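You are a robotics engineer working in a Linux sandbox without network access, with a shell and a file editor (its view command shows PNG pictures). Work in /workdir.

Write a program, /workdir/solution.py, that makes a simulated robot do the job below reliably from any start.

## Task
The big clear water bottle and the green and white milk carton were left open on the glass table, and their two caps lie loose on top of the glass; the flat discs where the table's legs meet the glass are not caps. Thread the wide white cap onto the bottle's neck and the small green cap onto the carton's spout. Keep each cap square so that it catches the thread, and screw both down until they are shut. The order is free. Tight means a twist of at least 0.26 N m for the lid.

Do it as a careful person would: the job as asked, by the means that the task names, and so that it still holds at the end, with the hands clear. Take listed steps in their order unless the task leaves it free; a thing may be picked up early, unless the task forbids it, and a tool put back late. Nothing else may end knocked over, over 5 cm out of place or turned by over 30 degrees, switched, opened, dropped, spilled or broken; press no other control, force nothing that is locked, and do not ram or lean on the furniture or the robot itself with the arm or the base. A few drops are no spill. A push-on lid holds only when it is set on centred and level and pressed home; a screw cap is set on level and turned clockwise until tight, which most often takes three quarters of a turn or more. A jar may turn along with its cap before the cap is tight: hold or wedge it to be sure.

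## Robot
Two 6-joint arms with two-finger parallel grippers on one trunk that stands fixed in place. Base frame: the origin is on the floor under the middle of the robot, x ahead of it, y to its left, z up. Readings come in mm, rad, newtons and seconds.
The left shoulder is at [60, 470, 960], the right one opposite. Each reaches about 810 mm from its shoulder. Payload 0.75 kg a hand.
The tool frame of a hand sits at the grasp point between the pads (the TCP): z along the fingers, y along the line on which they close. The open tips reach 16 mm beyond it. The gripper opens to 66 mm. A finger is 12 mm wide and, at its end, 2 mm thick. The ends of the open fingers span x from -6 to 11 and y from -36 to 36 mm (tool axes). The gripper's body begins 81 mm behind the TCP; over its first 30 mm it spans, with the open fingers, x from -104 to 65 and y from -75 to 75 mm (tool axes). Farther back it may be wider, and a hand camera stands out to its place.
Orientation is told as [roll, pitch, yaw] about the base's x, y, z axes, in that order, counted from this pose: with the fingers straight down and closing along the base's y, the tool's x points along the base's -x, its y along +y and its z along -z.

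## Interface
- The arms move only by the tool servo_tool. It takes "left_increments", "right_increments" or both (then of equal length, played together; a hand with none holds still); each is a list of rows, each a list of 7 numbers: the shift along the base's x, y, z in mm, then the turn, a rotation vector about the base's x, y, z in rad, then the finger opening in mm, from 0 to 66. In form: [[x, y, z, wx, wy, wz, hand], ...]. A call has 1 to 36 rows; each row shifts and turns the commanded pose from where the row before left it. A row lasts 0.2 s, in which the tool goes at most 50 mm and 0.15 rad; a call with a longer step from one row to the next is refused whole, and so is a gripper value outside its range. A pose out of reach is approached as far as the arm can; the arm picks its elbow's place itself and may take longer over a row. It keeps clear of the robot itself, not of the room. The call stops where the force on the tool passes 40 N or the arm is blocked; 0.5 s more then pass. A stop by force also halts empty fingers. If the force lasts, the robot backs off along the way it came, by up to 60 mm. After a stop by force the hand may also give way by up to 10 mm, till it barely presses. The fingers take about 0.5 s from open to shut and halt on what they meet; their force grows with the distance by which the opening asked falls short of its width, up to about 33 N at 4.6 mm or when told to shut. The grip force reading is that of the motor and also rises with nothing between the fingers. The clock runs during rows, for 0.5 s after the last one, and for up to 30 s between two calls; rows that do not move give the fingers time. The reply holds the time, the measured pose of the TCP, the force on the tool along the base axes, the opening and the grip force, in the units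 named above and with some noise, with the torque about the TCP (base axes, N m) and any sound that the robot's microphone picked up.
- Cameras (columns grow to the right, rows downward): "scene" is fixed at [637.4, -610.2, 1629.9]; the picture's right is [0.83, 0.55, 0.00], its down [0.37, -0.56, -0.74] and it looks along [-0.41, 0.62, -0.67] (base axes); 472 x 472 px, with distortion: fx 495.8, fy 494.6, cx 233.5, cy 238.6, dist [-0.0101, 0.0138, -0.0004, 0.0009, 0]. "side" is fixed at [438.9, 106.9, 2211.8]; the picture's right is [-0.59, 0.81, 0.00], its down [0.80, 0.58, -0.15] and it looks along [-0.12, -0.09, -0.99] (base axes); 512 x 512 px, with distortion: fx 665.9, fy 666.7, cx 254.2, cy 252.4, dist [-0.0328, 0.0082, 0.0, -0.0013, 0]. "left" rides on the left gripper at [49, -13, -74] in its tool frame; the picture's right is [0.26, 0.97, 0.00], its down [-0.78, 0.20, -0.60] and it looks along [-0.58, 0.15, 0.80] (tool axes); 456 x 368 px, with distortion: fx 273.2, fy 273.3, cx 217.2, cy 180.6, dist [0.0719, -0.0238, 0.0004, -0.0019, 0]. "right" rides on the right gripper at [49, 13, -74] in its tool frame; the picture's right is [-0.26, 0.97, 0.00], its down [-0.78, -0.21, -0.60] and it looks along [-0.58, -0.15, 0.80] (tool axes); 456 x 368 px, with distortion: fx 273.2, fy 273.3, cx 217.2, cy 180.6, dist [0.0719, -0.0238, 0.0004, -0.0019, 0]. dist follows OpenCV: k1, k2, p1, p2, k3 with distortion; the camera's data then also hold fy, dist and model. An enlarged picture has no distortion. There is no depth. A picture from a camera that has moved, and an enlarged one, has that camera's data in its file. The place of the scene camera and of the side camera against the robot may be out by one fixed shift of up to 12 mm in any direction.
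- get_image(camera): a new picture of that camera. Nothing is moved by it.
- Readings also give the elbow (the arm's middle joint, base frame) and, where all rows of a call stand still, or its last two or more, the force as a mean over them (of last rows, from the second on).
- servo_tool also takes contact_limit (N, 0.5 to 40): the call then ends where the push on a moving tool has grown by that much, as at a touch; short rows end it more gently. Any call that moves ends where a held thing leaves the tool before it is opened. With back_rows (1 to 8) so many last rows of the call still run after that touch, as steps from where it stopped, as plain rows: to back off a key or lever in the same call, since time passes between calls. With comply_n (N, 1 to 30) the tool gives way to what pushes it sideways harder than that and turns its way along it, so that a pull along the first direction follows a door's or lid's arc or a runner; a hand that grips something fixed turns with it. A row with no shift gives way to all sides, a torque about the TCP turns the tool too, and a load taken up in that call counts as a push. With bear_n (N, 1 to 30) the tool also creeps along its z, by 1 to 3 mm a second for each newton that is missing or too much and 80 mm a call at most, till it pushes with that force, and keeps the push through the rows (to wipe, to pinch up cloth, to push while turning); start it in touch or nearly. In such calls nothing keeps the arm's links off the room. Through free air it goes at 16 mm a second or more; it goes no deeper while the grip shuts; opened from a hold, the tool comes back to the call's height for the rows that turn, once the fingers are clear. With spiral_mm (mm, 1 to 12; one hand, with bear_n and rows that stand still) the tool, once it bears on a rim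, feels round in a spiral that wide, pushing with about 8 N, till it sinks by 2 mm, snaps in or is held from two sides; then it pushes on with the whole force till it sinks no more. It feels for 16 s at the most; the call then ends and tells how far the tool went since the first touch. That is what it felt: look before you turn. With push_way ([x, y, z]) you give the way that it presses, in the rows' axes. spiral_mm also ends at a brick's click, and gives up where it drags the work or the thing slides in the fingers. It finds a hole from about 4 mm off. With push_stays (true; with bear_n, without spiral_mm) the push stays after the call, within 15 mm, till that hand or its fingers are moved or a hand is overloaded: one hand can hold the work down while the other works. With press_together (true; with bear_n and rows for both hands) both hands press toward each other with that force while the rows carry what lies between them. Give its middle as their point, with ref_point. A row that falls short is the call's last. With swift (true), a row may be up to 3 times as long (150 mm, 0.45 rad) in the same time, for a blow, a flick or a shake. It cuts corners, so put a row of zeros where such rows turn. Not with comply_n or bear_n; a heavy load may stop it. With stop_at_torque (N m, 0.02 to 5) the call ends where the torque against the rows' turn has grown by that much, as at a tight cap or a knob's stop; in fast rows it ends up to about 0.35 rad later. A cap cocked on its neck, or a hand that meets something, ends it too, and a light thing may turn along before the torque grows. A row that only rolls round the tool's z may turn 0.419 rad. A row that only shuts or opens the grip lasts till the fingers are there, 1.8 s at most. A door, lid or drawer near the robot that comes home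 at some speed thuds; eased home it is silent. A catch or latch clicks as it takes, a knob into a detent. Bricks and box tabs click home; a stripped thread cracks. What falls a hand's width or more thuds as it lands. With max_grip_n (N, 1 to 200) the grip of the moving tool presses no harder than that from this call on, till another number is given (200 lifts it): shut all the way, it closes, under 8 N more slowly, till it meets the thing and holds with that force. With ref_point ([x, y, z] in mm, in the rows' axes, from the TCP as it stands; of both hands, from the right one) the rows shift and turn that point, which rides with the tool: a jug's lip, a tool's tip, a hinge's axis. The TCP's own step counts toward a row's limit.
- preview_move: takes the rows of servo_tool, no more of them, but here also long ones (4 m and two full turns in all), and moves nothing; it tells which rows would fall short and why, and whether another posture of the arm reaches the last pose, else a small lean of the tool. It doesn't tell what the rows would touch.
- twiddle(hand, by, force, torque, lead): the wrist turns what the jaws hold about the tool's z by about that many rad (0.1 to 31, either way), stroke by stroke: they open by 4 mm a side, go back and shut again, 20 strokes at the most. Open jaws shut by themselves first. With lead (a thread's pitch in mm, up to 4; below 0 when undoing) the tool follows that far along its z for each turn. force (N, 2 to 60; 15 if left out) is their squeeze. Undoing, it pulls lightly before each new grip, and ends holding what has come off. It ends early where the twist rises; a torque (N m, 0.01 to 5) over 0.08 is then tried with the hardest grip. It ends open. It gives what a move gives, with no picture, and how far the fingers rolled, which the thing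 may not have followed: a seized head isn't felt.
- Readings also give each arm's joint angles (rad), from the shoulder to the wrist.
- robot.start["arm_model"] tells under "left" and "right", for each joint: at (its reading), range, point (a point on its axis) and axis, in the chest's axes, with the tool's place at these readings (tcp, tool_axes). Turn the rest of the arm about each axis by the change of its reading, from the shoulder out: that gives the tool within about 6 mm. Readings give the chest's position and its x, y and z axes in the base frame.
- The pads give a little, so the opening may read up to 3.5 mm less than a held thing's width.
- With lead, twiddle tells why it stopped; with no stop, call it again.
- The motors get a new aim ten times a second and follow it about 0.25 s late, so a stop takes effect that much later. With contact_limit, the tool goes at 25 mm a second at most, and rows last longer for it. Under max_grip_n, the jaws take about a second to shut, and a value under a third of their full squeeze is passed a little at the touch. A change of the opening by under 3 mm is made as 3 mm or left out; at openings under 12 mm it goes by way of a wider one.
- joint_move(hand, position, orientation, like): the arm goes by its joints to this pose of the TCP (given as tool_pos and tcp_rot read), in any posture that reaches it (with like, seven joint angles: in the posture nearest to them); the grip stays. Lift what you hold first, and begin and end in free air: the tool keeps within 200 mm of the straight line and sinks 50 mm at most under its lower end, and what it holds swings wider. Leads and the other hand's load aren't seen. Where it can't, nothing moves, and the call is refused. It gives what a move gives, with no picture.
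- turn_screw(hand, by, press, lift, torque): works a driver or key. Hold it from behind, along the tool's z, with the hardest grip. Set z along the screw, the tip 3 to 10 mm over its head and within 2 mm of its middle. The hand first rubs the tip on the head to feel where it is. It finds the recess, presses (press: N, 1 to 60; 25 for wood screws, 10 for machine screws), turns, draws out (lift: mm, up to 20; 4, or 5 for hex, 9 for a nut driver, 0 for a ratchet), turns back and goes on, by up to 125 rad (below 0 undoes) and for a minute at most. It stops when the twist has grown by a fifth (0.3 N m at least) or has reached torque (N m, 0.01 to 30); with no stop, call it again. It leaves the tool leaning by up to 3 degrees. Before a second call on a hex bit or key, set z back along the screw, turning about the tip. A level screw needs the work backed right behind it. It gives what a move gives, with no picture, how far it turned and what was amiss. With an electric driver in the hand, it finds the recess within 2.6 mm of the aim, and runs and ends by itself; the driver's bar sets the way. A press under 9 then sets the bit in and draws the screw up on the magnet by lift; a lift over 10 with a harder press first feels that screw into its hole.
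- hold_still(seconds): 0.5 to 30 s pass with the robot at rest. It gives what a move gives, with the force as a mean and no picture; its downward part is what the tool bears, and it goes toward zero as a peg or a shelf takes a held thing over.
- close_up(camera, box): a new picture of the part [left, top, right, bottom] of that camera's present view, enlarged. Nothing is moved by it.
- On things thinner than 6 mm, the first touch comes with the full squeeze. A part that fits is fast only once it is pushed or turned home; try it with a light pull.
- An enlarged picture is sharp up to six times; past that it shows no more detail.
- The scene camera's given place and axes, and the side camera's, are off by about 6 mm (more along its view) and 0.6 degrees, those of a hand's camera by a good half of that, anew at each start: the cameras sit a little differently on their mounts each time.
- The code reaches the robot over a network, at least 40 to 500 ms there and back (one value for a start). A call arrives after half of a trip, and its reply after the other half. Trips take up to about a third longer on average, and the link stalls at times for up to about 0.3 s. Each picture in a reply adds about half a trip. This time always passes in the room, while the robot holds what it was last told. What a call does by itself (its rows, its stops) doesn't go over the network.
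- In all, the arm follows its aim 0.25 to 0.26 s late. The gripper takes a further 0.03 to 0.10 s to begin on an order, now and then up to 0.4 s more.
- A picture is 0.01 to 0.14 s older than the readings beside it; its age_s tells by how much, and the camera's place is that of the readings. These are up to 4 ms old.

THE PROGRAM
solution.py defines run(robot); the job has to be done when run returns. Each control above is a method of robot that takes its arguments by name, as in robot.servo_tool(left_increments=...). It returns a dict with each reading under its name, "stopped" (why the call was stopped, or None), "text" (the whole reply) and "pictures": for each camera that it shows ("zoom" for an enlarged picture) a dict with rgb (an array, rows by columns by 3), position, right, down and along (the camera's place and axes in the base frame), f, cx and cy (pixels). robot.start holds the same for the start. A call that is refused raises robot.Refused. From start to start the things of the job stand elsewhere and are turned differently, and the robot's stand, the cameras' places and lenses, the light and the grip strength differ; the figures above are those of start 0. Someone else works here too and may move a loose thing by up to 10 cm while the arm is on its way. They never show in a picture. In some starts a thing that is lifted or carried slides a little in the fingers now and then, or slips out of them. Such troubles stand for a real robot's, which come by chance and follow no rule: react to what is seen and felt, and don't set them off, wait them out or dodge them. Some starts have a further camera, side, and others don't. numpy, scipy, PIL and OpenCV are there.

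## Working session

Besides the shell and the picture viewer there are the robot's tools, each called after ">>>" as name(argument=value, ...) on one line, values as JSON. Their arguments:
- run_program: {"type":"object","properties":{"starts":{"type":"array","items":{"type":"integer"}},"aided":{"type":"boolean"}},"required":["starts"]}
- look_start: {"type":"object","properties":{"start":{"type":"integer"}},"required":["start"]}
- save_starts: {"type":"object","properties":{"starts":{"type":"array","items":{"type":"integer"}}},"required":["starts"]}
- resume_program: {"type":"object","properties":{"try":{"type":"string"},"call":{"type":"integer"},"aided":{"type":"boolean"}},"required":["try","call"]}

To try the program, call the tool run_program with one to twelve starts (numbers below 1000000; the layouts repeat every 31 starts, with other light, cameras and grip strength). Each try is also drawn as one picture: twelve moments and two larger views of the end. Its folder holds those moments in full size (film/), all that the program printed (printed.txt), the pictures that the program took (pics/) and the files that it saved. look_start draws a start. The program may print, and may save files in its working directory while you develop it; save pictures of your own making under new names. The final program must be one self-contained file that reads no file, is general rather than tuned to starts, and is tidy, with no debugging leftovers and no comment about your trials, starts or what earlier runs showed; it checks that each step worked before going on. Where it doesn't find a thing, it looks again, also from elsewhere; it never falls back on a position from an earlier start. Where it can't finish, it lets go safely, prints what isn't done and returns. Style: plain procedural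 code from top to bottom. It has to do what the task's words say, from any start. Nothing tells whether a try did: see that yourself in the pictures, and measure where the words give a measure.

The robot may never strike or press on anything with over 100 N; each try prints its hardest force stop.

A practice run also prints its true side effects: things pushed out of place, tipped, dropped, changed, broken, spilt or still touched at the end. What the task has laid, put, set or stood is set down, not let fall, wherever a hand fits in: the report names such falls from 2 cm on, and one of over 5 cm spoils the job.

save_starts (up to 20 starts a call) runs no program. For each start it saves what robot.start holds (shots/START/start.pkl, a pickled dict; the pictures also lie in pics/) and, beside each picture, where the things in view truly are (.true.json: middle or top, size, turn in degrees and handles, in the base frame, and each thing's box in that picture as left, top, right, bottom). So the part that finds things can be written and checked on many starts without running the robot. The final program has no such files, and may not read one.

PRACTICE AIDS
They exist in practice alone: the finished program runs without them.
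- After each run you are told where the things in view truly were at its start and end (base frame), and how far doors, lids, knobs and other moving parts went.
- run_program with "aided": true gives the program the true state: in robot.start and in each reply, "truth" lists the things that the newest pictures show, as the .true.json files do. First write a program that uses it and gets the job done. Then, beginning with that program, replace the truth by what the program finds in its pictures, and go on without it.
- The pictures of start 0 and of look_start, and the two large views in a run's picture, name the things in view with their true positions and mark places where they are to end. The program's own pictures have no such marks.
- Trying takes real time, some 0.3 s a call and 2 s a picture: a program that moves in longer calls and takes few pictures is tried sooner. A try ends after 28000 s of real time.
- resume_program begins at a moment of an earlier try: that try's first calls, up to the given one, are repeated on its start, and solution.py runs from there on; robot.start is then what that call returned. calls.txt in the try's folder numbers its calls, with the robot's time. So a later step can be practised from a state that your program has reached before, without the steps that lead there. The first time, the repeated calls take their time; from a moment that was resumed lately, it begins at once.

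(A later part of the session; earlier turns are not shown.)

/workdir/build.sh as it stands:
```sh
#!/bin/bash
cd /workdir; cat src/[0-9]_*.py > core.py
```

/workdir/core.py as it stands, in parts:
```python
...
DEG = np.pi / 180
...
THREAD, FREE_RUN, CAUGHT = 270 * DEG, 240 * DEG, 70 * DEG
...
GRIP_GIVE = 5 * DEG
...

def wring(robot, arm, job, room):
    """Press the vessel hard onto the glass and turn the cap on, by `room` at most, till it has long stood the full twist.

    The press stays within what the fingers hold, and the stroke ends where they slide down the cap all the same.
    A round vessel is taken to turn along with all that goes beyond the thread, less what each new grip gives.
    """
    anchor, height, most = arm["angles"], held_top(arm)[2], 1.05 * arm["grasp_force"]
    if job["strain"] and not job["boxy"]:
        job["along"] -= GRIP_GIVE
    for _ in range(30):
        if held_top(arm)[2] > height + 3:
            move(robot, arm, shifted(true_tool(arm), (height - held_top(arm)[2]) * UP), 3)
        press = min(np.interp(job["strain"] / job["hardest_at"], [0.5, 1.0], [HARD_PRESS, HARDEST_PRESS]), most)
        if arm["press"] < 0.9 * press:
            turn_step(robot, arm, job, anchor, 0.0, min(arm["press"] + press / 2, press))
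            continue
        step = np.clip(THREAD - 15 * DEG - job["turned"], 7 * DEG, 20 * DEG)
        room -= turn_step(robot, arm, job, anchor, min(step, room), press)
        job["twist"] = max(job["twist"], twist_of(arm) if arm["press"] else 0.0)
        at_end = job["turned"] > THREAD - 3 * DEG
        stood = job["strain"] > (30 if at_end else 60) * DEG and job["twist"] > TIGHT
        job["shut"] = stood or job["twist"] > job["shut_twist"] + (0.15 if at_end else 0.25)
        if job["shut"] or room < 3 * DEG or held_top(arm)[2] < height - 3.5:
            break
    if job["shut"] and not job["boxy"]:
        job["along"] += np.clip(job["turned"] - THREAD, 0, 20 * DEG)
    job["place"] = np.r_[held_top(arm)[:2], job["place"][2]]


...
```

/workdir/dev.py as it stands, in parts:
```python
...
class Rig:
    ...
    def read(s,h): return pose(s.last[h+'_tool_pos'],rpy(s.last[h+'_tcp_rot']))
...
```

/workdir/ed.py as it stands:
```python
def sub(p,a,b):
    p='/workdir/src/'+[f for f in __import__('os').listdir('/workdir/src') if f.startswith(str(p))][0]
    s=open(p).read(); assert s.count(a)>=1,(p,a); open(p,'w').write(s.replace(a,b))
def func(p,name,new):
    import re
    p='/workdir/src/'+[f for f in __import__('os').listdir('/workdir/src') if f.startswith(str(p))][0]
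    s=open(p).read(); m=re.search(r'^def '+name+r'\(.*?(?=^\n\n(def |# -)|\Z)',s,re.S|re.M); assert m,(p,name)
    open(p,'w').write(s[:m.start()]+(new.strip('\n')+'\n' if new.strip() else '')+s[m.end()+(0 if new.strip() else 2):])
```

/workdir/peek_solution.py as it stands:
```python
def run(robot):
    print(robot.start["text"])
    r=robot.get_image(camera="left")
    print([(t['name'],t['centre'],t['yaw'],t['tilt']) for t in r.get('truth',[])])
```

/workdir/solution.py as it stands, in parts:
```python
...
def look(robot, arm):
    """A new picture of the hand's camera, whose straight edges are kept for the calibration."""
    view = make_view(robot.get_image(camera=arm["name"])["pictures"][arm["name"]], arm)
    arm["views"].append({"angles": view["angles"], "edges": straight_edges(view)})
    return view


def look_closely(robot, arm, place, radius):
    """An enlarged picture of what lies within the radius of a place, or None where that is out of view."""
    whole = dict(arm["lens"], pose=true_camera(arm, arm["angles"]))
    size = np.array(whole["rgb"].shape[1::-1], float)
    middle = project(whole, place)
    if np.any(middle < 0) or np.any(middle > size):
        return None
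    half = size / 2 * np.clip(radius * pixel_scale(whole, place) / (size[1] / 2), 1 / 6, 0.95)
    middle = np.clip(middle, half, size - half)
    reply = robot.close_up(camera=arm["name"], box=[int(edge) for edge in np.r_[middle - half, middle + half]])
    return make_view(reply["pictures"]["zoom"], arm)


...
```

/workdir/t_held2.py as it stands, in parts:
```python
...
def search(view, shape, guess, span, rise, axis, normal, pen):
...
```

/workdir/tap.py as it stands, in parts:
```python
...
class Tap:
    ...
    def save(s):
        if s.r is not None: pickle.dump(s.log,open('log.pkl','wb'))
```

View /workdir/v/looks.png

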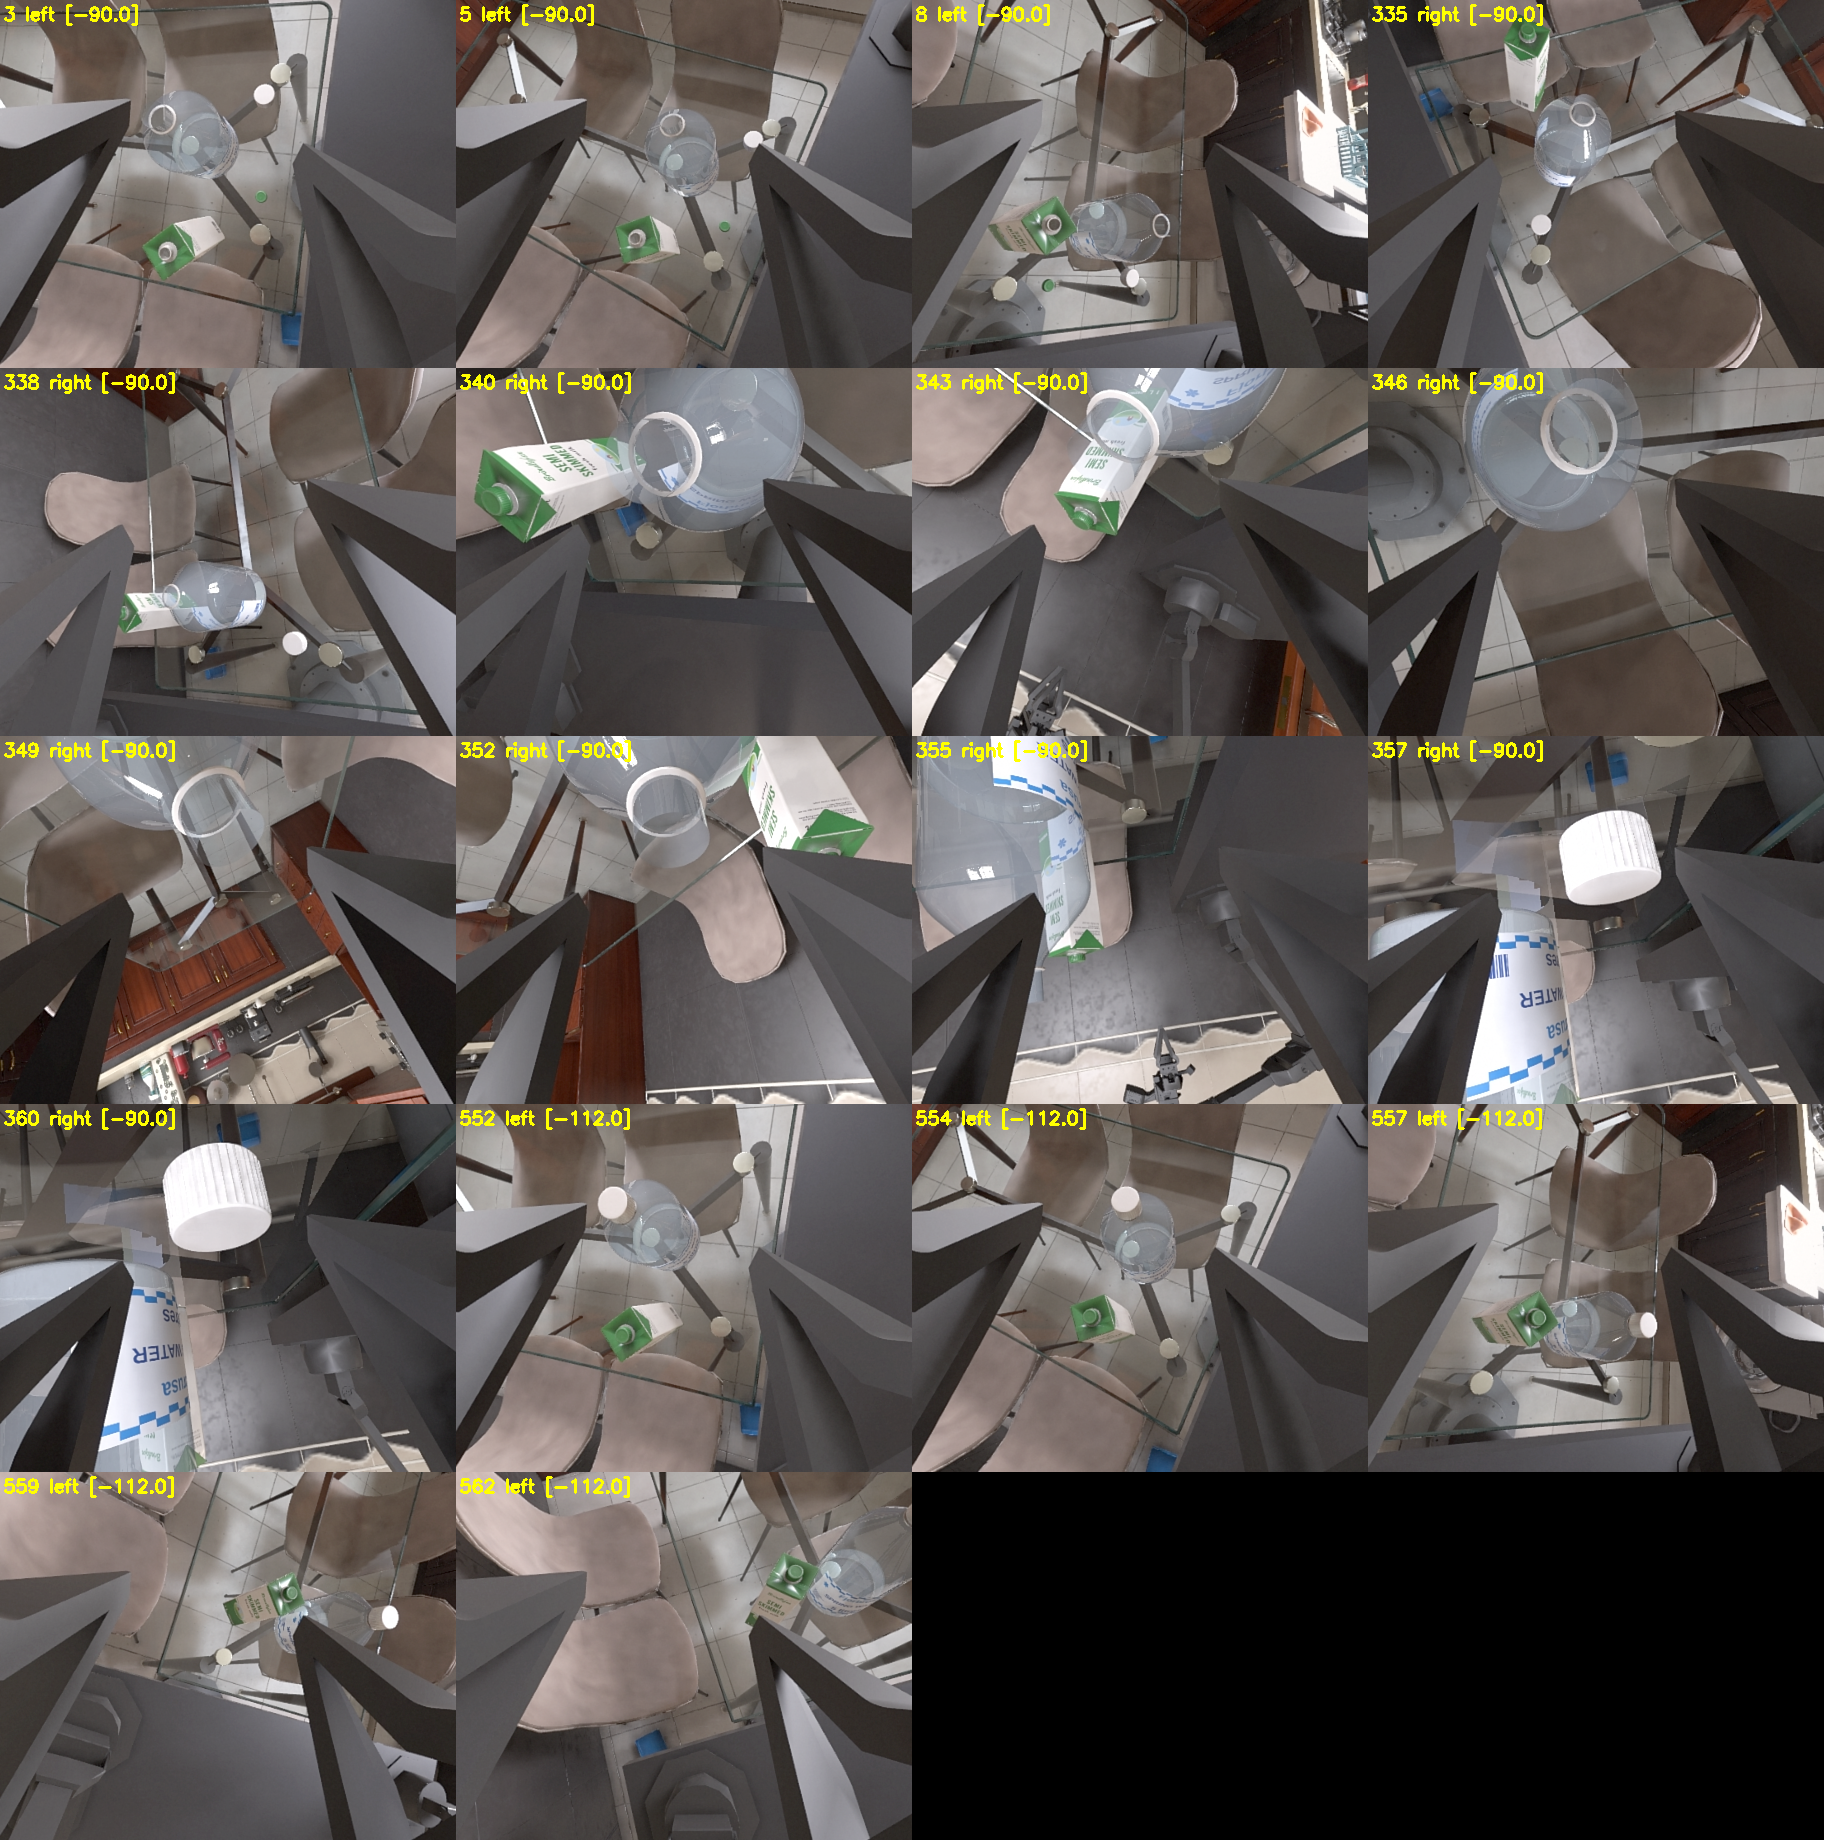

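```bash
cd /workdir && cat > t_al2.py <<'E'
import glob,re,numpy as np
runs={}
for f in sorted(glob.glob('runs/0[4-6]*/dbg.txt')):
    strokes=[];cur=[];y0=None;turned0=None;last=None;grip=None
    for l in open(f):
        if '] held ' in l: grip=float(l.split()[-1])
        if 'wc[' not in l or 'bottle[' not in l: continue
        y=float(re.search(r'bottle\[.*?\] y(-?\d+)',l).group(1))
        if y0 is None: y0=y
        al=(y0-y+180)%360-180
        m=re.search(r'step (-?\d+)/(-?\d+) press (\d+) .* tw (-?[\d.]+) strain \d+ rel (-?\d+) turned (-?\d+)',l)
        if m:
            made,ask,press,tw,rel,turned=map(float,m.groups())
            if press>6 and ask>0: cur.append((made,tw))
            elif press==6 and ask>0: turned0=turned
        elif 'WRING' in l: strokes.append(cur);cur=[];last=al
    if strokes and turned0: runs[f.split('/')[1]]=(turned0,strokes,last,grip)
def est(turned,strokes,rule,clip=20,give=5):
    along=0;strain=0
    for s in strokes:
        a0=along;had=strain>0
        for made,tw in s:
            st=tw>0.7*0.52
            a=st*np.clip(turned+made-270,0,1.5*made)
            turned+=made-a;along+=a;strain+=st*made
        if had: along-= give if rule==0 else min(give,along-a0)
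    return along+np.clip(turned-270,0,clip)
E0=[]
for k,(t,s,truth,g) in runs.items():
    e=[est(t,s,0),est(t,s,1),est(t,s,1,20,8)]
    E0.append(np.array(e)-truth); print(k,g,len(s),'truth',truth,'err',np.round(E0[-1]))
E0=np.array(E0);print(E0.mean(0).round(1),E0.std(0).round(1),abs(E0).max(0))
E
python3 t_al2.py
```

```text
042_start1 29.1 1 truth 38.0 err [3. 3. 3.]
042_start29 20.4 1 truth 17.0 err [9. 9. 9.]
042_start5 33.1 2 truth 34.0 err [-5. -5. -7.]
047_start62 33.2 2 truth 51.0 err [-6. -6. -9.]
047_start64 27.4 1 truth 30.0 err [2. 2. 2.]
047_start66 32.9 1 truth 33.0 err [-1. -1. -1.]
047_start68 32.7 1 truth 24.0 err [1. 1. 1.]
047_start69 25.8 1 truth 20.0 err [1. 1. 1.]
047_start70 32.8 1 truth 23.0 err [0. 0. 0.]
049_start64 27.3 3 truth 66.0 err [-10. -10. -16.]
049_start74 26.1 1 truth 21.0 err [9. 9. 9.]
049_start80 30.9 2 truth 69.0 err [-2. -2. -2.]
050_start64 26.9 1 truth 31.0 err [0. 0. 0.]
050_start74 26.2 1 truth 22.0 err [3. 3. 3.]
050_start77 33.0 2 truth 51.0 err [ 2.  2. -1.]
053_start105 32.8 1 truth 22.0 err [2. 2. 2.]
053_start108 26.9 3 truth 53.0 err [2. 7. 4.]
053_start110 33.4 1 truth 33.0 err [4. 4. 4.]
053_start120 30.5 1 truth 32.0 err [2. 2. 2.]
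053_start94 31.6 1 truth 30.0 err [2. 2. 2.]
053_start96 21.8 3 truth 41.0 err [7. 7. 1.]
069_start25937 19.0 9 truth 46.0 err [-10.  16.  12.]
069_start26981 28.0 3 truth 48.0 err [ 8. 14. 10.]
[1.  2.6 1.3] [5.  5.7 6. ] [ 9.5 15.5 15.5]
```

```bash
cd /workdir && grep -l "def wring" src/* && python3 - <<'E'
from ed import *
import glob
n=[f for f in glob.glob('src/*') if f.endswith('.py') and 'def wring' in open(f).read()][0].split('/')[1][0]
sub(n,'''    if job["strain"] and not job["boxy"]:
        job["along"] -= GRIP_GIVE
''','''    along_before, give = job["along"], GRIP_GIVE if job["strain"] else 0.0
''')
sub(n,'''    if job["shut"] and not job["boxy"]:
        job["along"] += np.clip(job["turned"] - THREAD, 0, 20 * DEG)
''','''    if not job["boxy"]:
        job["along"] = max(job["along"] - give, along_before)
        if job["shut"]:
            job["along"] += np.clip(job["turned"] - THREAD, 0, 20 * DEG)
''')
E
./build.sh; diff core68.py core.py; cp core.py core70.py; cp core.py solution.py; python3 -c "import solution; print('ok')"; python3 -m pyflakes solution.py 2>/dev/null
python3 -c "
import random; random.seed(7)
L=[0,4,9,12,14,17,20,23,25,28,30]
print([31*(1300+97*i+random.randrange(60))+l for i,l in enumerate(L)])"
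```

```text
src/8_screw.py
1197,1198c1197
<     if job["strain"] and not job["boxy"]:
<         job["along"] -= GRIP_GIVE
---
>     along_before, give = job["along"], GRIP_GIVE if job["strain"] else 0.0
1214,1215c1213,1216
<     if job["shut"] and not job["boxy"]:
<         job["along"] += np.clip(job["turned"] - THREAD, 0, 20 * DEG)
---
>     if not job["boxy"]:
>         job["along"] = max(job["along"] - give, along_before)
>         if job["shut"]:
>             job["along"] += np.clip(job["turned"] - THREAD, 0, 20 * DEG)
ok
[40920, 43590, 47098, 50604, 52435, 55476, 59974, 62426, 64567, 68104, 71547]
```

>>> run_program(starts=[25937,40920,43590,47098,50604,52435,55476,59974,62426,64567,68104,71547], aided=false)

```text
start 25937: the program ran to its end; ended at 663 s after 450 calls; force stops 0; side effects: none; picture: runs/070_start25937/film.png
truly, at the start (base frame, mm): big water bottle middle [430.0, 0.0, 894.0], turned -90.0 degrees; milk carton middle [407.0, 207.0, 866.0], turned 43.0 degrees; lid middle [310.0, -130.0, 764.0], turned -90.0 degrees; lid middle [290.0, 100.0, 755.0], turned -90.0 degrees
truly, at the end (base frame, mm): big water bottle middle [427.0, 26.0, 894.0], turned -109.0 degrees; milk carton middle [405.0, 204.0, 866.0], turned 41.0 degrees; lid middle [405.0, 204.0, 981.0], turned 36.0 degrees
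Attempt 1 at the white cap on the bottle failed: the fingers slipped off the cap
Attempt 2 at the white cap on the bottle failed: the fingers slipped off the cap
Done: the green cap on the carton is shut, with a twist of 0.33 N m.
Done: the white cap on the bottle is shut, with a twist of 0.51 N m.

start 40920: the program ran to its end; ended at 393 s after 245 calls; force stops 1, the hardest at 40 N; side effects: none; picture: runs/070_start40920/film.png
truly, at the start (base frame, mm): big water bottle middle [430.0, 0.0, 894.0], turned -90.0 degrees; milk carton middle [476.0, 197.0, 866.0], turned 40.0 degrees; lid middle [310.0, -130.0, 764.0], turned -90.0 degrees; lid middle [290.0, 100.0, 755.0], turned -90.0 degrees
truly, at the end (base frame, mm): big water bottle middle [424.0, 1.0, 894.0], turned -95.0 degrees; milk carton middle [456.0, 208.0, 866.0], turned 30.0 degrees; lid middle [456.0, 208.0, 981.0], turned 56.0 degrees
Done: the green cap on the carton is shut, with a twist of 0.34 N m.
Done: the white cap on the bottle is shut, with a twist of 0.50 N m.

start 43590: the program ran to its end; ended at 827 s after 531 calls; force stops 0; side effects: none; picture: runs/070_start43590/film.png
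truly, at the start (base frame, mm): big water bottle middle [430.0, 50.0, 894.0], turned -90.0 degrees; milk carton middle [477.0, 213.0, 866.0], turned -48.0 degrees; lid middle [310.0, -80.0, 764.0], turned -90.0 degrees; lid middle [290.0, 150.0, 755.0], turned -90.0 degrees
truly, at the end (base frame, mm): big water bottle middle [425.0, 47.0, 894.0], turned -73.0 degrees; milk carton middle [479.0, 212.0, 866.0], turned -50.0 degrees; lid middle [479.0, 212.0, 981.0], turned 66.0 degrees
Attempt 1 at the white cap on the bottle failed: the cap does not get tight
Done: the green cap on the carton is shut, with a twist of 0.33 N m.
Done: the white cap on the bottle is shut, with a twist of 0.46 N m.

start 47098: the program ran to its end; ended at 405 s after 267 calls; force stops 0; side effects: none; picture: runs/070_start47098/film.png
truly, at the start (base frame, mm): big water bottle middle [430.0, 0.0, 894.0], turned -90.0 degrees; milk carton middle [343.0, 236.0, 866.0], turned 23.0 degrees; lid middle [310.0, -130.0, 764.0], turned -90.0 degrees; lid middle [290.0, 100.0, 755.0], turned -90.0 degrees
truly, at the end (base frame, mm): big water bottle middle [423.0, 10.0, 894.0], turned -95.0 degrees; milk carton middle [347.0, 239.0, 866.0], turned 22.0 degrees; lid middle [347.0, 239.0, 981.0], turned 92.0 degrees
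Done: the green cap on the carton is shut, with a twist of 0.38 N m.
Done: the white cap on the bottle is shut, with a twist of 0.54 N m.

start 50604: the program ran to its end; ended at 355 s after 232 calls; force stops 0; side effects: none; picture: runs/070_start50604/film.png
truly, at the start (base frame, mm): big water bottle middle [430.0, 50.0, 894.0], turned -90.0 degrees; milk carton middle [525.0, 255.0, 866.0], turned 171.0 degrees; lid middle [290.0, 150.0, 755.0], turned -90.0 degrees
truly, at the end (base frame, mm): big water bottle middle [426.0, 43.0, 894.0], turned -82.0 degrees; milk carton middle [495.0, 271.0, 866.0], turned 169.0 degrees; lid middle [495.0, 271.0, 981.0], turned 119.0 degrees
Done: the green cap on the carton is shut, with a twist of 0.42 N m.
Done: the white cap on the bottle is shut, with a twist of 0.68 N m.

start 52435: the program ran to its end; ended at 394 s after 266 calls; force stops 0; side effects: none; picture: runs/070_start52435/film.png
truly, at the start (base frame, mm): big water bottle middle [430.0, 0.0, 894.0], turned -90.0 degrees; milk carton middle [303.0, 242.0, 866.0], turned -179.0 degrees; lid middle [310.0, -130.0, 764.0], turned -90.0 degrees; lid middle [290.0, 100.0, 755.0], turned -90.0 degrees
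truly, at the end (base frame, mm): big water bottle middle [429.0, 6.0, 894.0], turned -95.0 degrees; milk carton middle [310.0, 238.0, 866.0], turned -179.0 degrees; lid middle [310.0, 238.0, 981.0], turned -136.0 degrees
Done: the green cap on the carton is shut, with a twist of 0.43 N m.
Done: the white cap on the bottle is shut, with a twist of 0.56 N m.

start 55476: the program ran to its end; ended at 369 s after 248 calls; force stops 0; side effects: none; picture: runs/070_start55476/film.png
truly, at the start (base frame, mm): big water bottle middle [430.0, 0.0, 894.0], turned -90.0 degrees; milk carton middle [474.0, 165.0, 866.0], turned -162.0 degrees; lid middle [310.0, -130.0, 764.0], turned -90.0 degrees; lid middle [290.0, 100.0, 755.0], turned -90.0 degrees
truly, at the end (base frame, mm): big water bottle middle [432.0, 4.0, 894.0], turned -90.0 degrees; milk carton middle [452.0, 186.0, 866.0], turned -164.0 degrees; lid middle [452.0, 186.0, 981.0], turned 108.0 degrees
Done: the green cap on the carton is shut, with a twist of 0.42 N m.
Done: the white cap on the bottle is shut, with a twist of 0.57 N m.

start 59974: the program ran to its end; ended at 461 s after 249 calls; force stops 3, the hardest at 40 N; side effects: none; picture: runs/070_start59974/film.png
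truly, at the start (base frame, mm): big water bottle middle [430.0, 50.0, 894.0], turned -90.0 degrees; milk carton middle [494.0, 248.0, 866.0], turned -39.0 degrees; lid middle [290.0, 150.0, 755.0], turned -90.0 degrees
truly, at the end (base frame, mm): big water bottle middle [431.0, 48.0, 894.0], turned -95.0 degrees; milk carton middle [502.0, 243.0, 866.0], turned -41.0 degrees; lid middle [502.0, 243.0, 981.0], turned 37.0 degrees
Done: the green cap on the carton is shut, with a twist of 0.38 N m.
Done: the white cap on the bottle is shut, with a twist of 0.47 N m.

start 62426: the program ran to its end; ended at 407 s after 276 calls; force stops 0; side effects: none; picture: runs/070_start62426/film.png
truly, at the start (base frame, mm): big water bottle middle [430.0, 0.0, 894.0], turned -90.0 degrees; milk carton middle [437.0, 160.0, 866.0], turned -141.0 degrees; lid middle [310.0, -130.0, 764.0], turned -90.0 degrees; lid middle [290.0, 100.0, 755.0], turned -90.0 degrees
truly, at the end (base frame, mm): big water bottle middle [425.0, 6.0, 894.0], turned -94.0 degrees; milk carton middle [424.0, 166.0, 866.0], turned -142.0 degrees; lid middle [424.0, 166.0, 981.0], turned 46.0 degrees
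Done: the green cap on the carton is shut, with a twist of 0.31 N m.
Done: the white cap on the bottle is shut, with a twist of 0.54 N m.

start 64567: the program ran to its end; ended at 410 s after 269 calls; force stops 0; side effects: none; picture: runs/070_start64567/film.png
truly, at the start (base frame, mm): big water bottle middle [430.0, 0.0, 894.0], turned -90.0 degrees; milk carton middle [322.0, 238.0, 866.0], turned 45.0 degrees; lid middle [290.0, 100.0, 755.0], turned -90.0 degrees
truly, at the end (base frame, mm): big water bottle middle [429.0, 2.0, 894.0], turned -83.0 degrees; milk carton middle [323.0, 237.0, 866.0], turned 42.0 degrees; lid middle [323.0, 237.0, 981.0], turned -94.0 degrees
Done: the green cap on the carton is shut, with a twist of 0.27 N m.
Done: the white cap on the bottle is shut, with a twist of 0.54 N m.

start 68104: the program ran to its end; ended at 419 s after 237 calls; force stops 0; side effects: none; picture: runs/070_start68104/film.png
truly, at the start (base frame, mm): big water bottle middle [430.0, 0.0, 894.0], turned -90.0 degrees; milk carton middle [418.0, 193.0, 866.0], turned 111.0 degrees; lid middle [290.0, 100.0, 755.0], turned -90.0 degrees
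truly, at the end (base frame, mm): big water bottle middle [434.0, 2.0, 894.0], turned -95.0 degrees; milk carton middle [421.0, 185.0, 866.0], turned 108.0 degrees; lid middle [421.0, 185.0, 981.0], turned 36.0 degrees
Done: the green cap on the carton is shut, with a twist of 0.37 N m.
Done: the white cap on the bottle is shut, with a twist of 0.51 N m.

start 71547: the program ran to its end; ended at 410 s after 246 calls; force stops 1, the hardest at 40 N; side effects: none; picture: runs/070_start71547/film.png
truly, at the start (base frame, mm): big water bottle middle [430.0, -50.0, 894.0], turned -90.0 degrees; milk carton middle [409.0, 188.0, 866.0], turned -47.0 degrees; lid middle [310.0, -180.0, 764.0], turned -90.0 degrees; lid middle [290.0, 50.0, 755.0], turned -90.0 degrees
truly, at the end (base frame, mm): big water bottle middle [433.0, -50.0, 894.0], turned -90.0 degrees; milk carton middle [415.0, 182.0, 866.0], turned -47.0 degrees; lid middle [415.0, 182.0, 981.0], turned -124.0 degrees
Done: the green cap on the carton is shut, with a twist of 0.39 N m.
Done: the white cap on the bottle is shut, with a twist of 0.57 N m.
```

```bash
cd /workdir && python3 - <<'E'
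from PIL import Image, ImageDraw
import glob
ds=sorted(glob.glob('runs/070_start*'))
W=Image.new('RGB',(4*400,3*400))
for i,d in enumerate(ds):
    im=Image.open(d+'/film.png').convert('RGB').crop((120,600,520,1000))
    ImageDraw.Draw(im).text((5,5),d[-5:],fill=(255,255,0))
    W.paste(im,(400*(i%4),400*(i//4)))
W.save('v/end070.png')
W=Image.new('RGB',(4*380,3*307))
for i,d in enumerate(ds):
    f=sorted(glob.glob(d+'/pics/*.png'))[-1]
    im=Image.open(f).convert('RGB').resize((380,307))
    ImageDraw.Draw(im).text((5,5),d[-5:]+' '+f.split('/')[-1],fill=(255,255,0))
    W.paste(im,(380*(i%4),307*(i//4)))
W.save('v/last070.png')
E
cmp solution.py runs/070_start71547/solution.py && echo same
for s in 64567 43590; do echo == $s; awk '{printf "%s ", $0; if (NR%12==0) print ""}' runs/070_start$s/calls.txt | sed 's/servo_tool/S/g; s/get_image/I/g; s/close_up/C/g; s/ s / /g' | head -24; done
```

```text
same
== 64567
1 4.1 S 2 4.2 I 3 6.6 S 4 6.7 I 5 14.7 S 6 16.5 S 7 16.6 I 8 23.5 S 9 23.6 I 10 23.9 C 11 28.8 S 12 28.9 I 
13 29.1 C 14 35.5 S 15 35.7 I 16 35.9 C 17 41.3 S 18 41.4 I 19 41.6 C 20 44.6 S 21 44.8 I 22 45.0 C 23 45.3 C 24 51.1 S 
25 51.2 I 26 51.4 C 27 54.2 S 28 54.3 I 29 54.5 C 30 56.7 S 31 57.9 S 32 59.5 S 33 60.6 S 34 61.8 S 35 63.0 S 36 64.5 S 
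37 64.6 C 38 66.2 S 39 66.3 C 40 74.3 S 41 77.4 S 42 77.5 C 43 77.7 C 44 80.5 S 45 81.5 S 46 83.0 S 47 84.0 S 48 86.3 S 
49 88.5 S 50 90.1 S 51 92.2 S 52 92.3 C 53 92.5 C 54 95.3 S 55 96.3 S 56 97.8 S 57 98.8 S 58 100.9 S 59 103.1 S 60 104.5 S 
61 106.8 S 62 106.9 C 63 109.2 S 64 109.3 C 65 111.7 S 66 111.8 C 67 112.0 C 68 113.9 S 69 114.0 C 70 115.8 S 71 117.0 S 72 118.6 S 
73 120.3 S 74 124.1 S 75 124.2 C 76 125.8 S 77 126.9 S 78 127.9 S 79 129.3 S 80 130.8 S 81 133.6 S 82 133.7 C 83 136.4 S 84 136.5 C 
85 139.2 S 86 139.3 C 87 142.0 S 88 142.2 C 89 144.8 S 90 145.0 C 91 146.2 S 92 147.7 S 93 149.3 S 94 152.2 S 95 152.3 C 96 153.8 S 
97 154.9 S 98 156.5 S 99 157.5 S 100 158.6 S 101 160.0 S 102 161.0 S 103 162.1 S 104 163.7 S 105 163.8 C 106 165.1 S 107 165.2 C 108 166.6 S 
109 166.7 C 110 168.0 S 111 168.1 C 112 169.4 S 113 169.6 C 114 170.9 S 115 171.0 C 116 172.5 S 117 173.9 S 118 175.6 S 119 178.7 S 120 178.8 C 
121 180.4 S 122 181.4 S 123 183.0 S 124 184.1 S 125 185.5 S 126 186.5 S 127 187.6 S 128 188.8 S 129 188.9 C 130 190.2 S 131 190.3 C 132 191.6 S 
133 191.8 C 134 193.1 S 135 193.2 C 136 194.7 S 137 197.2 S 138 197.3 C 139 198.8 S 140 200.4 S 141 200.5 C 142 200.8 C 143 204.6 S 144 209.0 S 
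145 209.2 I 146 211.5 S 147 211.6 I 148 219.6 S 149 221.4 S 150 221.6 I 151 225.5 S 152 225.7 I 153 225.9 C 154 229.1 S 155 229.3 I 156 229.5 C 
157 236.9 S 158 237.0 I 159 237.2 C 160 241.2 S 161 241.3 I 162 241.6 C 163 244.9 S 164 245.0 I 165 245.2 C 166 249.3 S 167 249.4 I 168 252.4 S 
169 252.5 I 170 252.7 C 171 254.1 S 172 254.3 I 173 254.5 C 174 256.6 S 175 257.7 S 176 259.3 S 177 260.4 S 178 261.4 S 179 262.4 S 180 263.5 S 
181 264.5 S 182 265.9 S 183 266.1 C 184 267.6 S 185 267.7 C 186 272.2 S 187 272.4 C 188 272.6 C 189 274.9 S 190 276.6 S 191 277.7 S 192 279.9 S 
193 282.2 S 194 284.2 S 195 287.4 S 196 290.3 S 197 291.4 S 198 292.9 S 199 294.9 S 200 299.8 S 201 299.9 C 202 301.9 S 203 302.9 S 204 304.5 S 
205 305.6 S 206 306.6 S 207 308.0 S 208 310.4 S 209 313.1 S 210 315.5 S 211 316.9 S 212 318.3 S 213 320.3 S 214 326.0 S 215 326.1 C 216 327.9 S 
217 328.9 S 218 330.3 S 219 331.4 S 220 332.8 S 221 335.2 S 222 337.9 S 223 340.3 S 224 341.6 S 225 343.0 S 226 345.1 S 227 349.7 S 228 349.9 C 
229 351.8 S 230 352.9 S 231 353.9 S 232 355.5 S 233 356.6 S 234 357.6 S 235 358.7 S 236 360.1 S 237 361.6 S 238 362.9 S 239 364.7 S 240 366.4 S 
241 367.6 S 242 369.5 S 243 370.9 S 244 373.0 S 245 375.4 S 246 375.5 C 247 377.3 S 248 378.3 S 249 379.4 S 250 381.0 S 251 382.1 S 252 383.1 S 
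253 384.1 S 254 385.6 S 255 387.0 S 256 388.2 S 257 389.7 S 258 391.1 S 259 392.4 S 260 393.6 S 261 394.9 S 262 396.1 S 263 397.8 S 264 399.8 S 
265 401.9 S 266 403.3 S 267 405.4 S 268 405.5 C 269 410.1 S == 43590
1 4.4 S 2 8.6 S 3 8.9 I 4 11.4 S 5 11.7 I 6 20.1 S 7 22.0 S 8 22.3 I 9 29.7 S 10 30.0 I 11 30.5 C 12 35.7 S 
13 36.0 I 14 36.4 C 15 43.0 S 16 43.3 I 17 43.7 C 18 49.5 S 19 49.8 I 20 50.3 C 21 53.3 S 22 53.5 I 23 54.0 C 24 54.5 C 
25 60.4 S 26 60.7 I 27 61.1 C 28 64.3 S 29 64.6 I 30 65.0 C 31 67.2 S 32 68.4 S 33 69.6 S 34 71.3 S 35 72.5 S 36 73.7 S 
37 74.9 S 38 76.0 S 39 77.2 S 40 78.6 S 41 80.0 S 42 81.5 S 43 81.8 C 44 83.5 S 45 83.8 C 46 89.2 S 47 89.4 C 48 89.9 C 
49 92.6 S 50 93.8 S 51 95.6 S 52 96.8 S 53 99.1 S 54 101.5 S 55 103.1 S 56 105.6 S 57 105.9 C 58 108.4 S 59 108.7 C 60 111.2 S 
61 111.5 C 62 111.9 C 63 114.0 S 64 114.3 C 65 116.2 S 66 118.0 S 67 120.1 S 68 121.9 S 69 125.9 S 70 126.1 C 71 128.3 S 72 128.6 C 
73 130.4 S 74 131.6 S 75 133.1 S 76 134.3 S 77 135.5 S 78 136.6 S 79 137.8 S 80 139.4 S 81 141.9 S 82 142.2 C 83 145.1 S 84 145.4 C 
85 148.3 S 86 148.6 C 87 151.3 S 88 151.6 C 89 154.3 S 90 154.6 C 91 156.1 S 92 157.8 S 93 159.5 S 94 162.3 S 95 162.6 C 96 164.4 S 
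97 166.1 S 98 167.3 S 99 168.6 S 100 170.2 S 101 171.8 S 102 173.1 S 103 174.9 S 104 175.1 C 105 176.7 S 106 176.9 C 107 178.4 S 108 178.7 C 
109 180.3 S 110 180.6 C 111 182.5 S 112 184.1 S 113 185.9 S 114 188.7 S 115 189.0 C 116 190.6 S 117 192.3 S 118 193.5 S 119 194.6 S 120 195.8 S 
121 197.0 S 122 198.2 S 123 199.8 S 124 201.2 S 125 202.5 S 126 203.9 S 127 204.2 C 128 205.7 S 129 205.9 C 130 207.4 S 131 207.7 C 132 209.6 S 
133 211.2 S 134 213.0 S 135 215.4 S 136 215.6 C 137 217.4 S 138 218.6 S 139 220.4 S 140 221.8 S 141 222.9 S 142 224.1 S 143 225.7 S 144 227.1 S 
145 228.4 S 146 229.8 S 147 230.1 C 148 231.7 S 149 231.9 C 150 233.8 S 151 235.3 S 152 237.1 S 153 239.3 S 154 239.6 C 155 241.4 S 156 242.6 S 
157 244.1 S 158 245.3 S 159 246.5 S 160 247.7 S 161 248.8 S 162 250.0 S 163 251.2 S 164 252.8 S 165 254.2 S 166 255.5 S 167 256.9 S 168 257.3 C 
169 258.8 S 170 259.1 C 171 260.9 S 172 262.5 S 173 264.2 S 174 266.5 S 175 266.8 C 176 268.4 S 177 269.6 S 178 271.2 S 179 272.4 S 180 273.7 S 
181 275.3 S 182 276.9 S 183 278.3 S 184 279.7 S 185 280.0 C 186 281.6 S 187 281.9 C 188 283.4 S 189 283.7 C 190 285.6 S 191 287.1 S 192 288.9 S 
193 291.3 S 194 291.6 C 195 293.3 S 196 294.5 S 197 295.7 S 198 297.3 S 199 298.5 S 200 299.6 S 201 300.8 S 202 302.0 S 203 303.1 S 204 304.3 S 
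205 305.5 S 206 306.6 S 207 308.2 S 208 309.6 S 209 311.1 S 210 312.5 S 211 312.7 C 212 314.3 S 213 314.6 C 214 316.1 S 215 316.3 C 216 317.8 S 
217 318.1 C 218 320.0 S 219 321.5 S 220 323.3 S 221 325.9 S 222 326.2 C 223 327.8 S 224 329.0 S 225 330.8 S 226 332.0 S 227 333.1 S 228 334.3 S 
229 335.5 S 230 336.9 S 231 338.0 S 232 339.2 S 233 340.8 S 234 342.2 S 235 343.6 S 236 344.9 S 237 345.3 C 238 347.1 S 239 349.5 S 240 349.8 C 
241 351.5 S 242 353.2 S 243 353.5 C 244 353.9 C 245 362.0 S 246 362.4 I 247 362.8 C 248 367.4 S 249 367.7 I 250 368.2 C 251 374.8 S 252 375.1 I 
253 375.6 C 254 381.2 S 255 381.4 I 256 381.9 C 257 384.5 S 258 384.7 I 259 385.1 C 260 389.6 S 261 390.0 I 262 392.9 S 263 393.1 I 264 393.6 C 
265 395.2 S 266 395.6 I 267 396.0 C 268 398.1 S 269 399.3 S 270 400.6 S 271 402.4 S 272 403.6 S 273 404.8 S 274 406.1 S 275 407.3 S 276 408.5 S 
277 409.6 S 278 410.8 S 279 412.0 S 280 413.4 S 281 414.5 S 282 415.7 S 283 417.3 S 284 417.6 C 285 419.3 S 286 419.6 C 287 424.1 S 288 424.4 C 
```

View /workdir/v/end070.png

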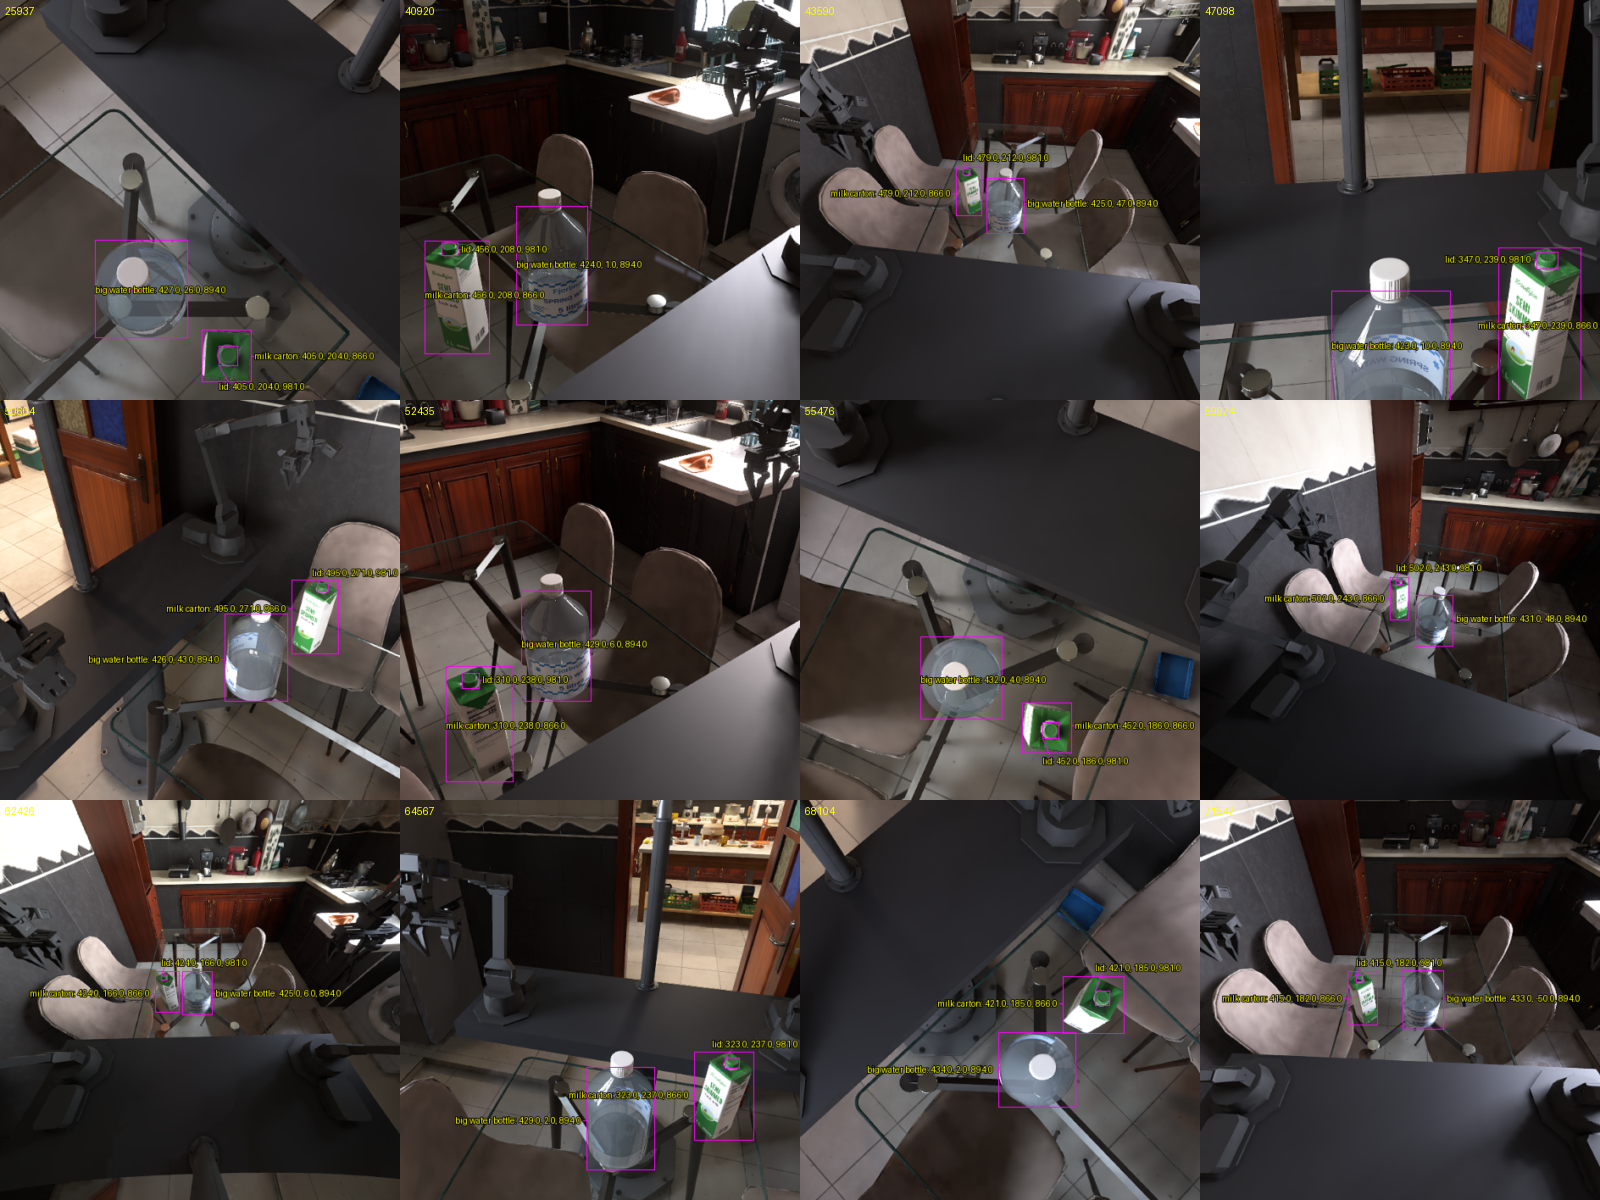

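View /workdir/v/last070.png

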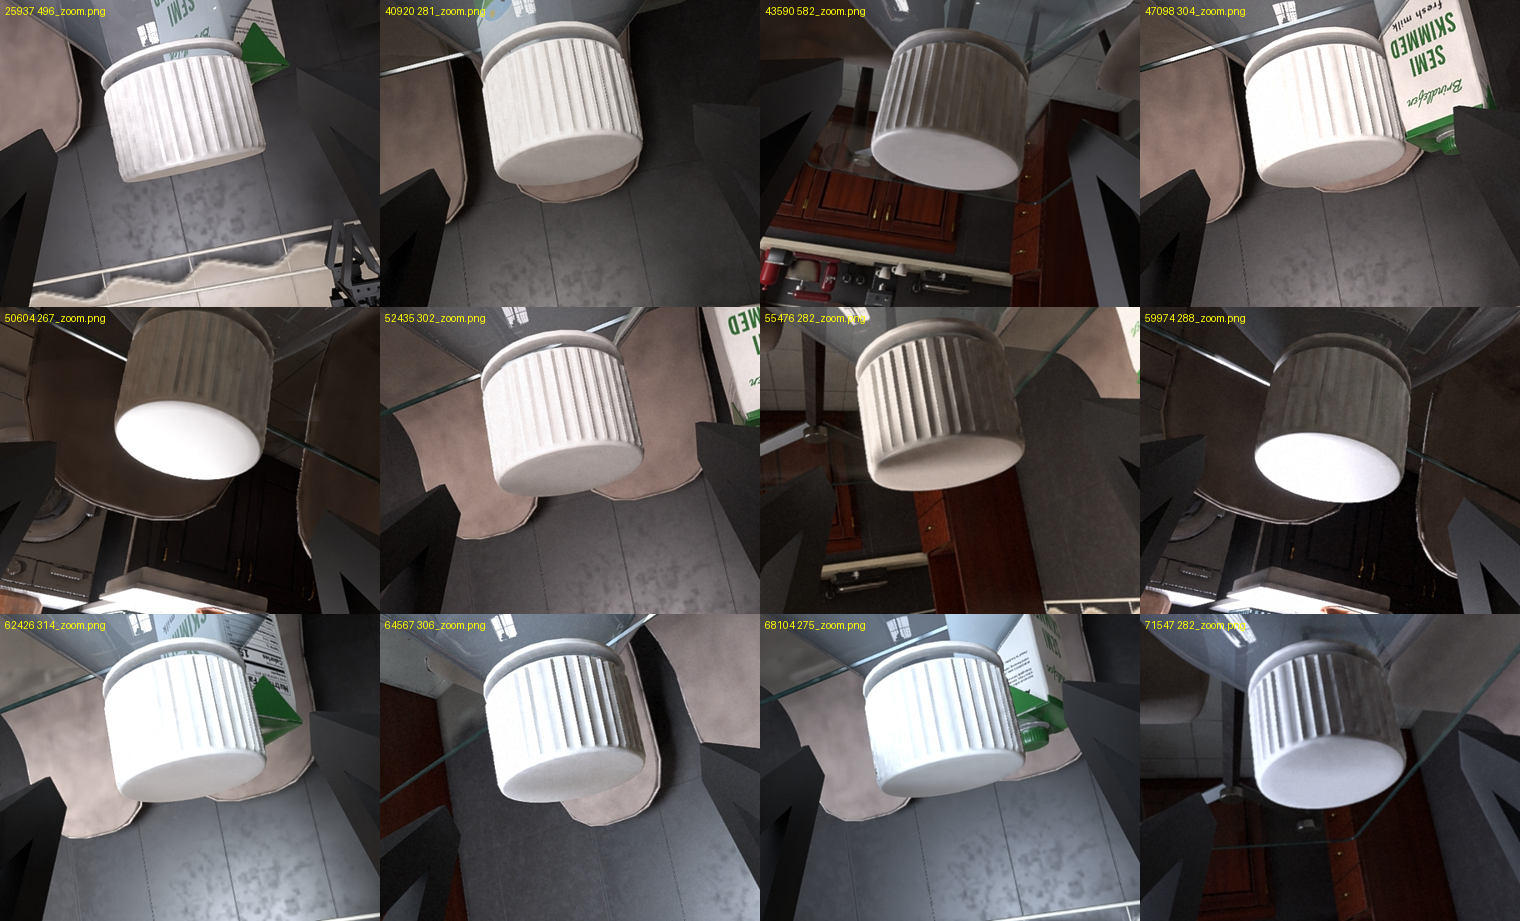

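```bash
cd /workdir && cp peek_solution.py solution.py && echo swapped
```

```text
swapped
```

>>> resume_program(try="070_start64567", call=60, aided=true)

```text
start 64567: the program ran to its end; ended at 105 s after 1 calls; force stops 0; side effects: milk/cap is still touched; picture: runs/071_start64567/film.png
truly, at the start (base frame, mm): big water bottle middle [430.0, 0.0, 894.0], turned -90.0 degrees; milk carton middle [322.0, 238.0, 866.0], turned 45.0 degrees; lid middle [290.0, 100.0, 755.0], turned -90.0 degrees
truly, at the end (base frame, mm): big water bottle middle [430.0, 0.0, 894.0], turned -90.0 degrees; milk carton middle [323.0, 238.0, 867.0], turned 45.0 degrees; lid middle [323.0, 237.0, 984.0], turned 178.0 degrees; lid middle [310.0, -130.0, 764.0], turned -90.0 degrees
time_s: 104.5
left_tool_pos: [319.3, 235.1, 995.3]
left_tcp_rot: [0.047, 0.038, 2.122]
left_force: [-8.9, 10.0, 6.9]
left_mean force: [-8.9, 9.28, 7.19]
left_moment: [-0.21, -0.02, -0.03]
left_width: 26.3
left_grasp_force: 20.6
left_joint angles: [0.703, -0.023, 0.0, 1.817, 0.058, 1.325, 2.812]
left_elbow: [100.0, 436.0, 1260.9]
right_tool_pos: [300.3, -470.9, 1158.4]
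right_tcp_rot: [0.0, 0.011, -0.007]
right_force: [0.6, 0.8, 0.0]
right_mean force: [-0.15, -0.22, 0.27]
right_moment: [-0.01, -0.01, -0.07]
right_width: 66.1
right_grasp_force: 0.0
right_joint angles: [-0.003, -0.333, 0.0, 1.581, 0.0, 1.904, 0.002]
right_elbow: [18.1, -469.8, 1262.8]
left joints allow a turn about the tool's z of: [5.76, -0.175]
chest position: [0.1, -0.1, 960.0]
chest axes: [[1.0, 0.0, 0.0002], [0.0, 1.0, 0.0], [-0.0002, 0.0, 1.0]]
[('big water bottle', [430.0, 0.0, 894.0], -90.0, 0), ('milk carton', [323.0, 238.0, 867.0], 45.0, 0), ('lid', [323.0, 237.0, 984.0], 178.0, 0), ('lid', [310.0, -130.0, 764.0], -90.0, 0)]
```

```bash
cd /workdir && cp core70.py solution.py && cmp solution.py runs/070_start71547/solution.py && echo restored; tail -2 runs/071*/printed.txt
```

```text
restored
chest axes: [[1.0, 0.0, 0.0002], [0.0, 1.0, 0.0], [-0.0002, 0.0, 1.0]]
[('big water bottle', [430.0, 0.0, 894.0], -90.0, 0), ('milk carton', [323.0, 238.0, 867.0], 45.0, 0), ('lid', [323.0, 237.0, 984.0], 178.0, 0), ('lid', [310.0, -130.0, 764.0], -90.0, 0)]
```

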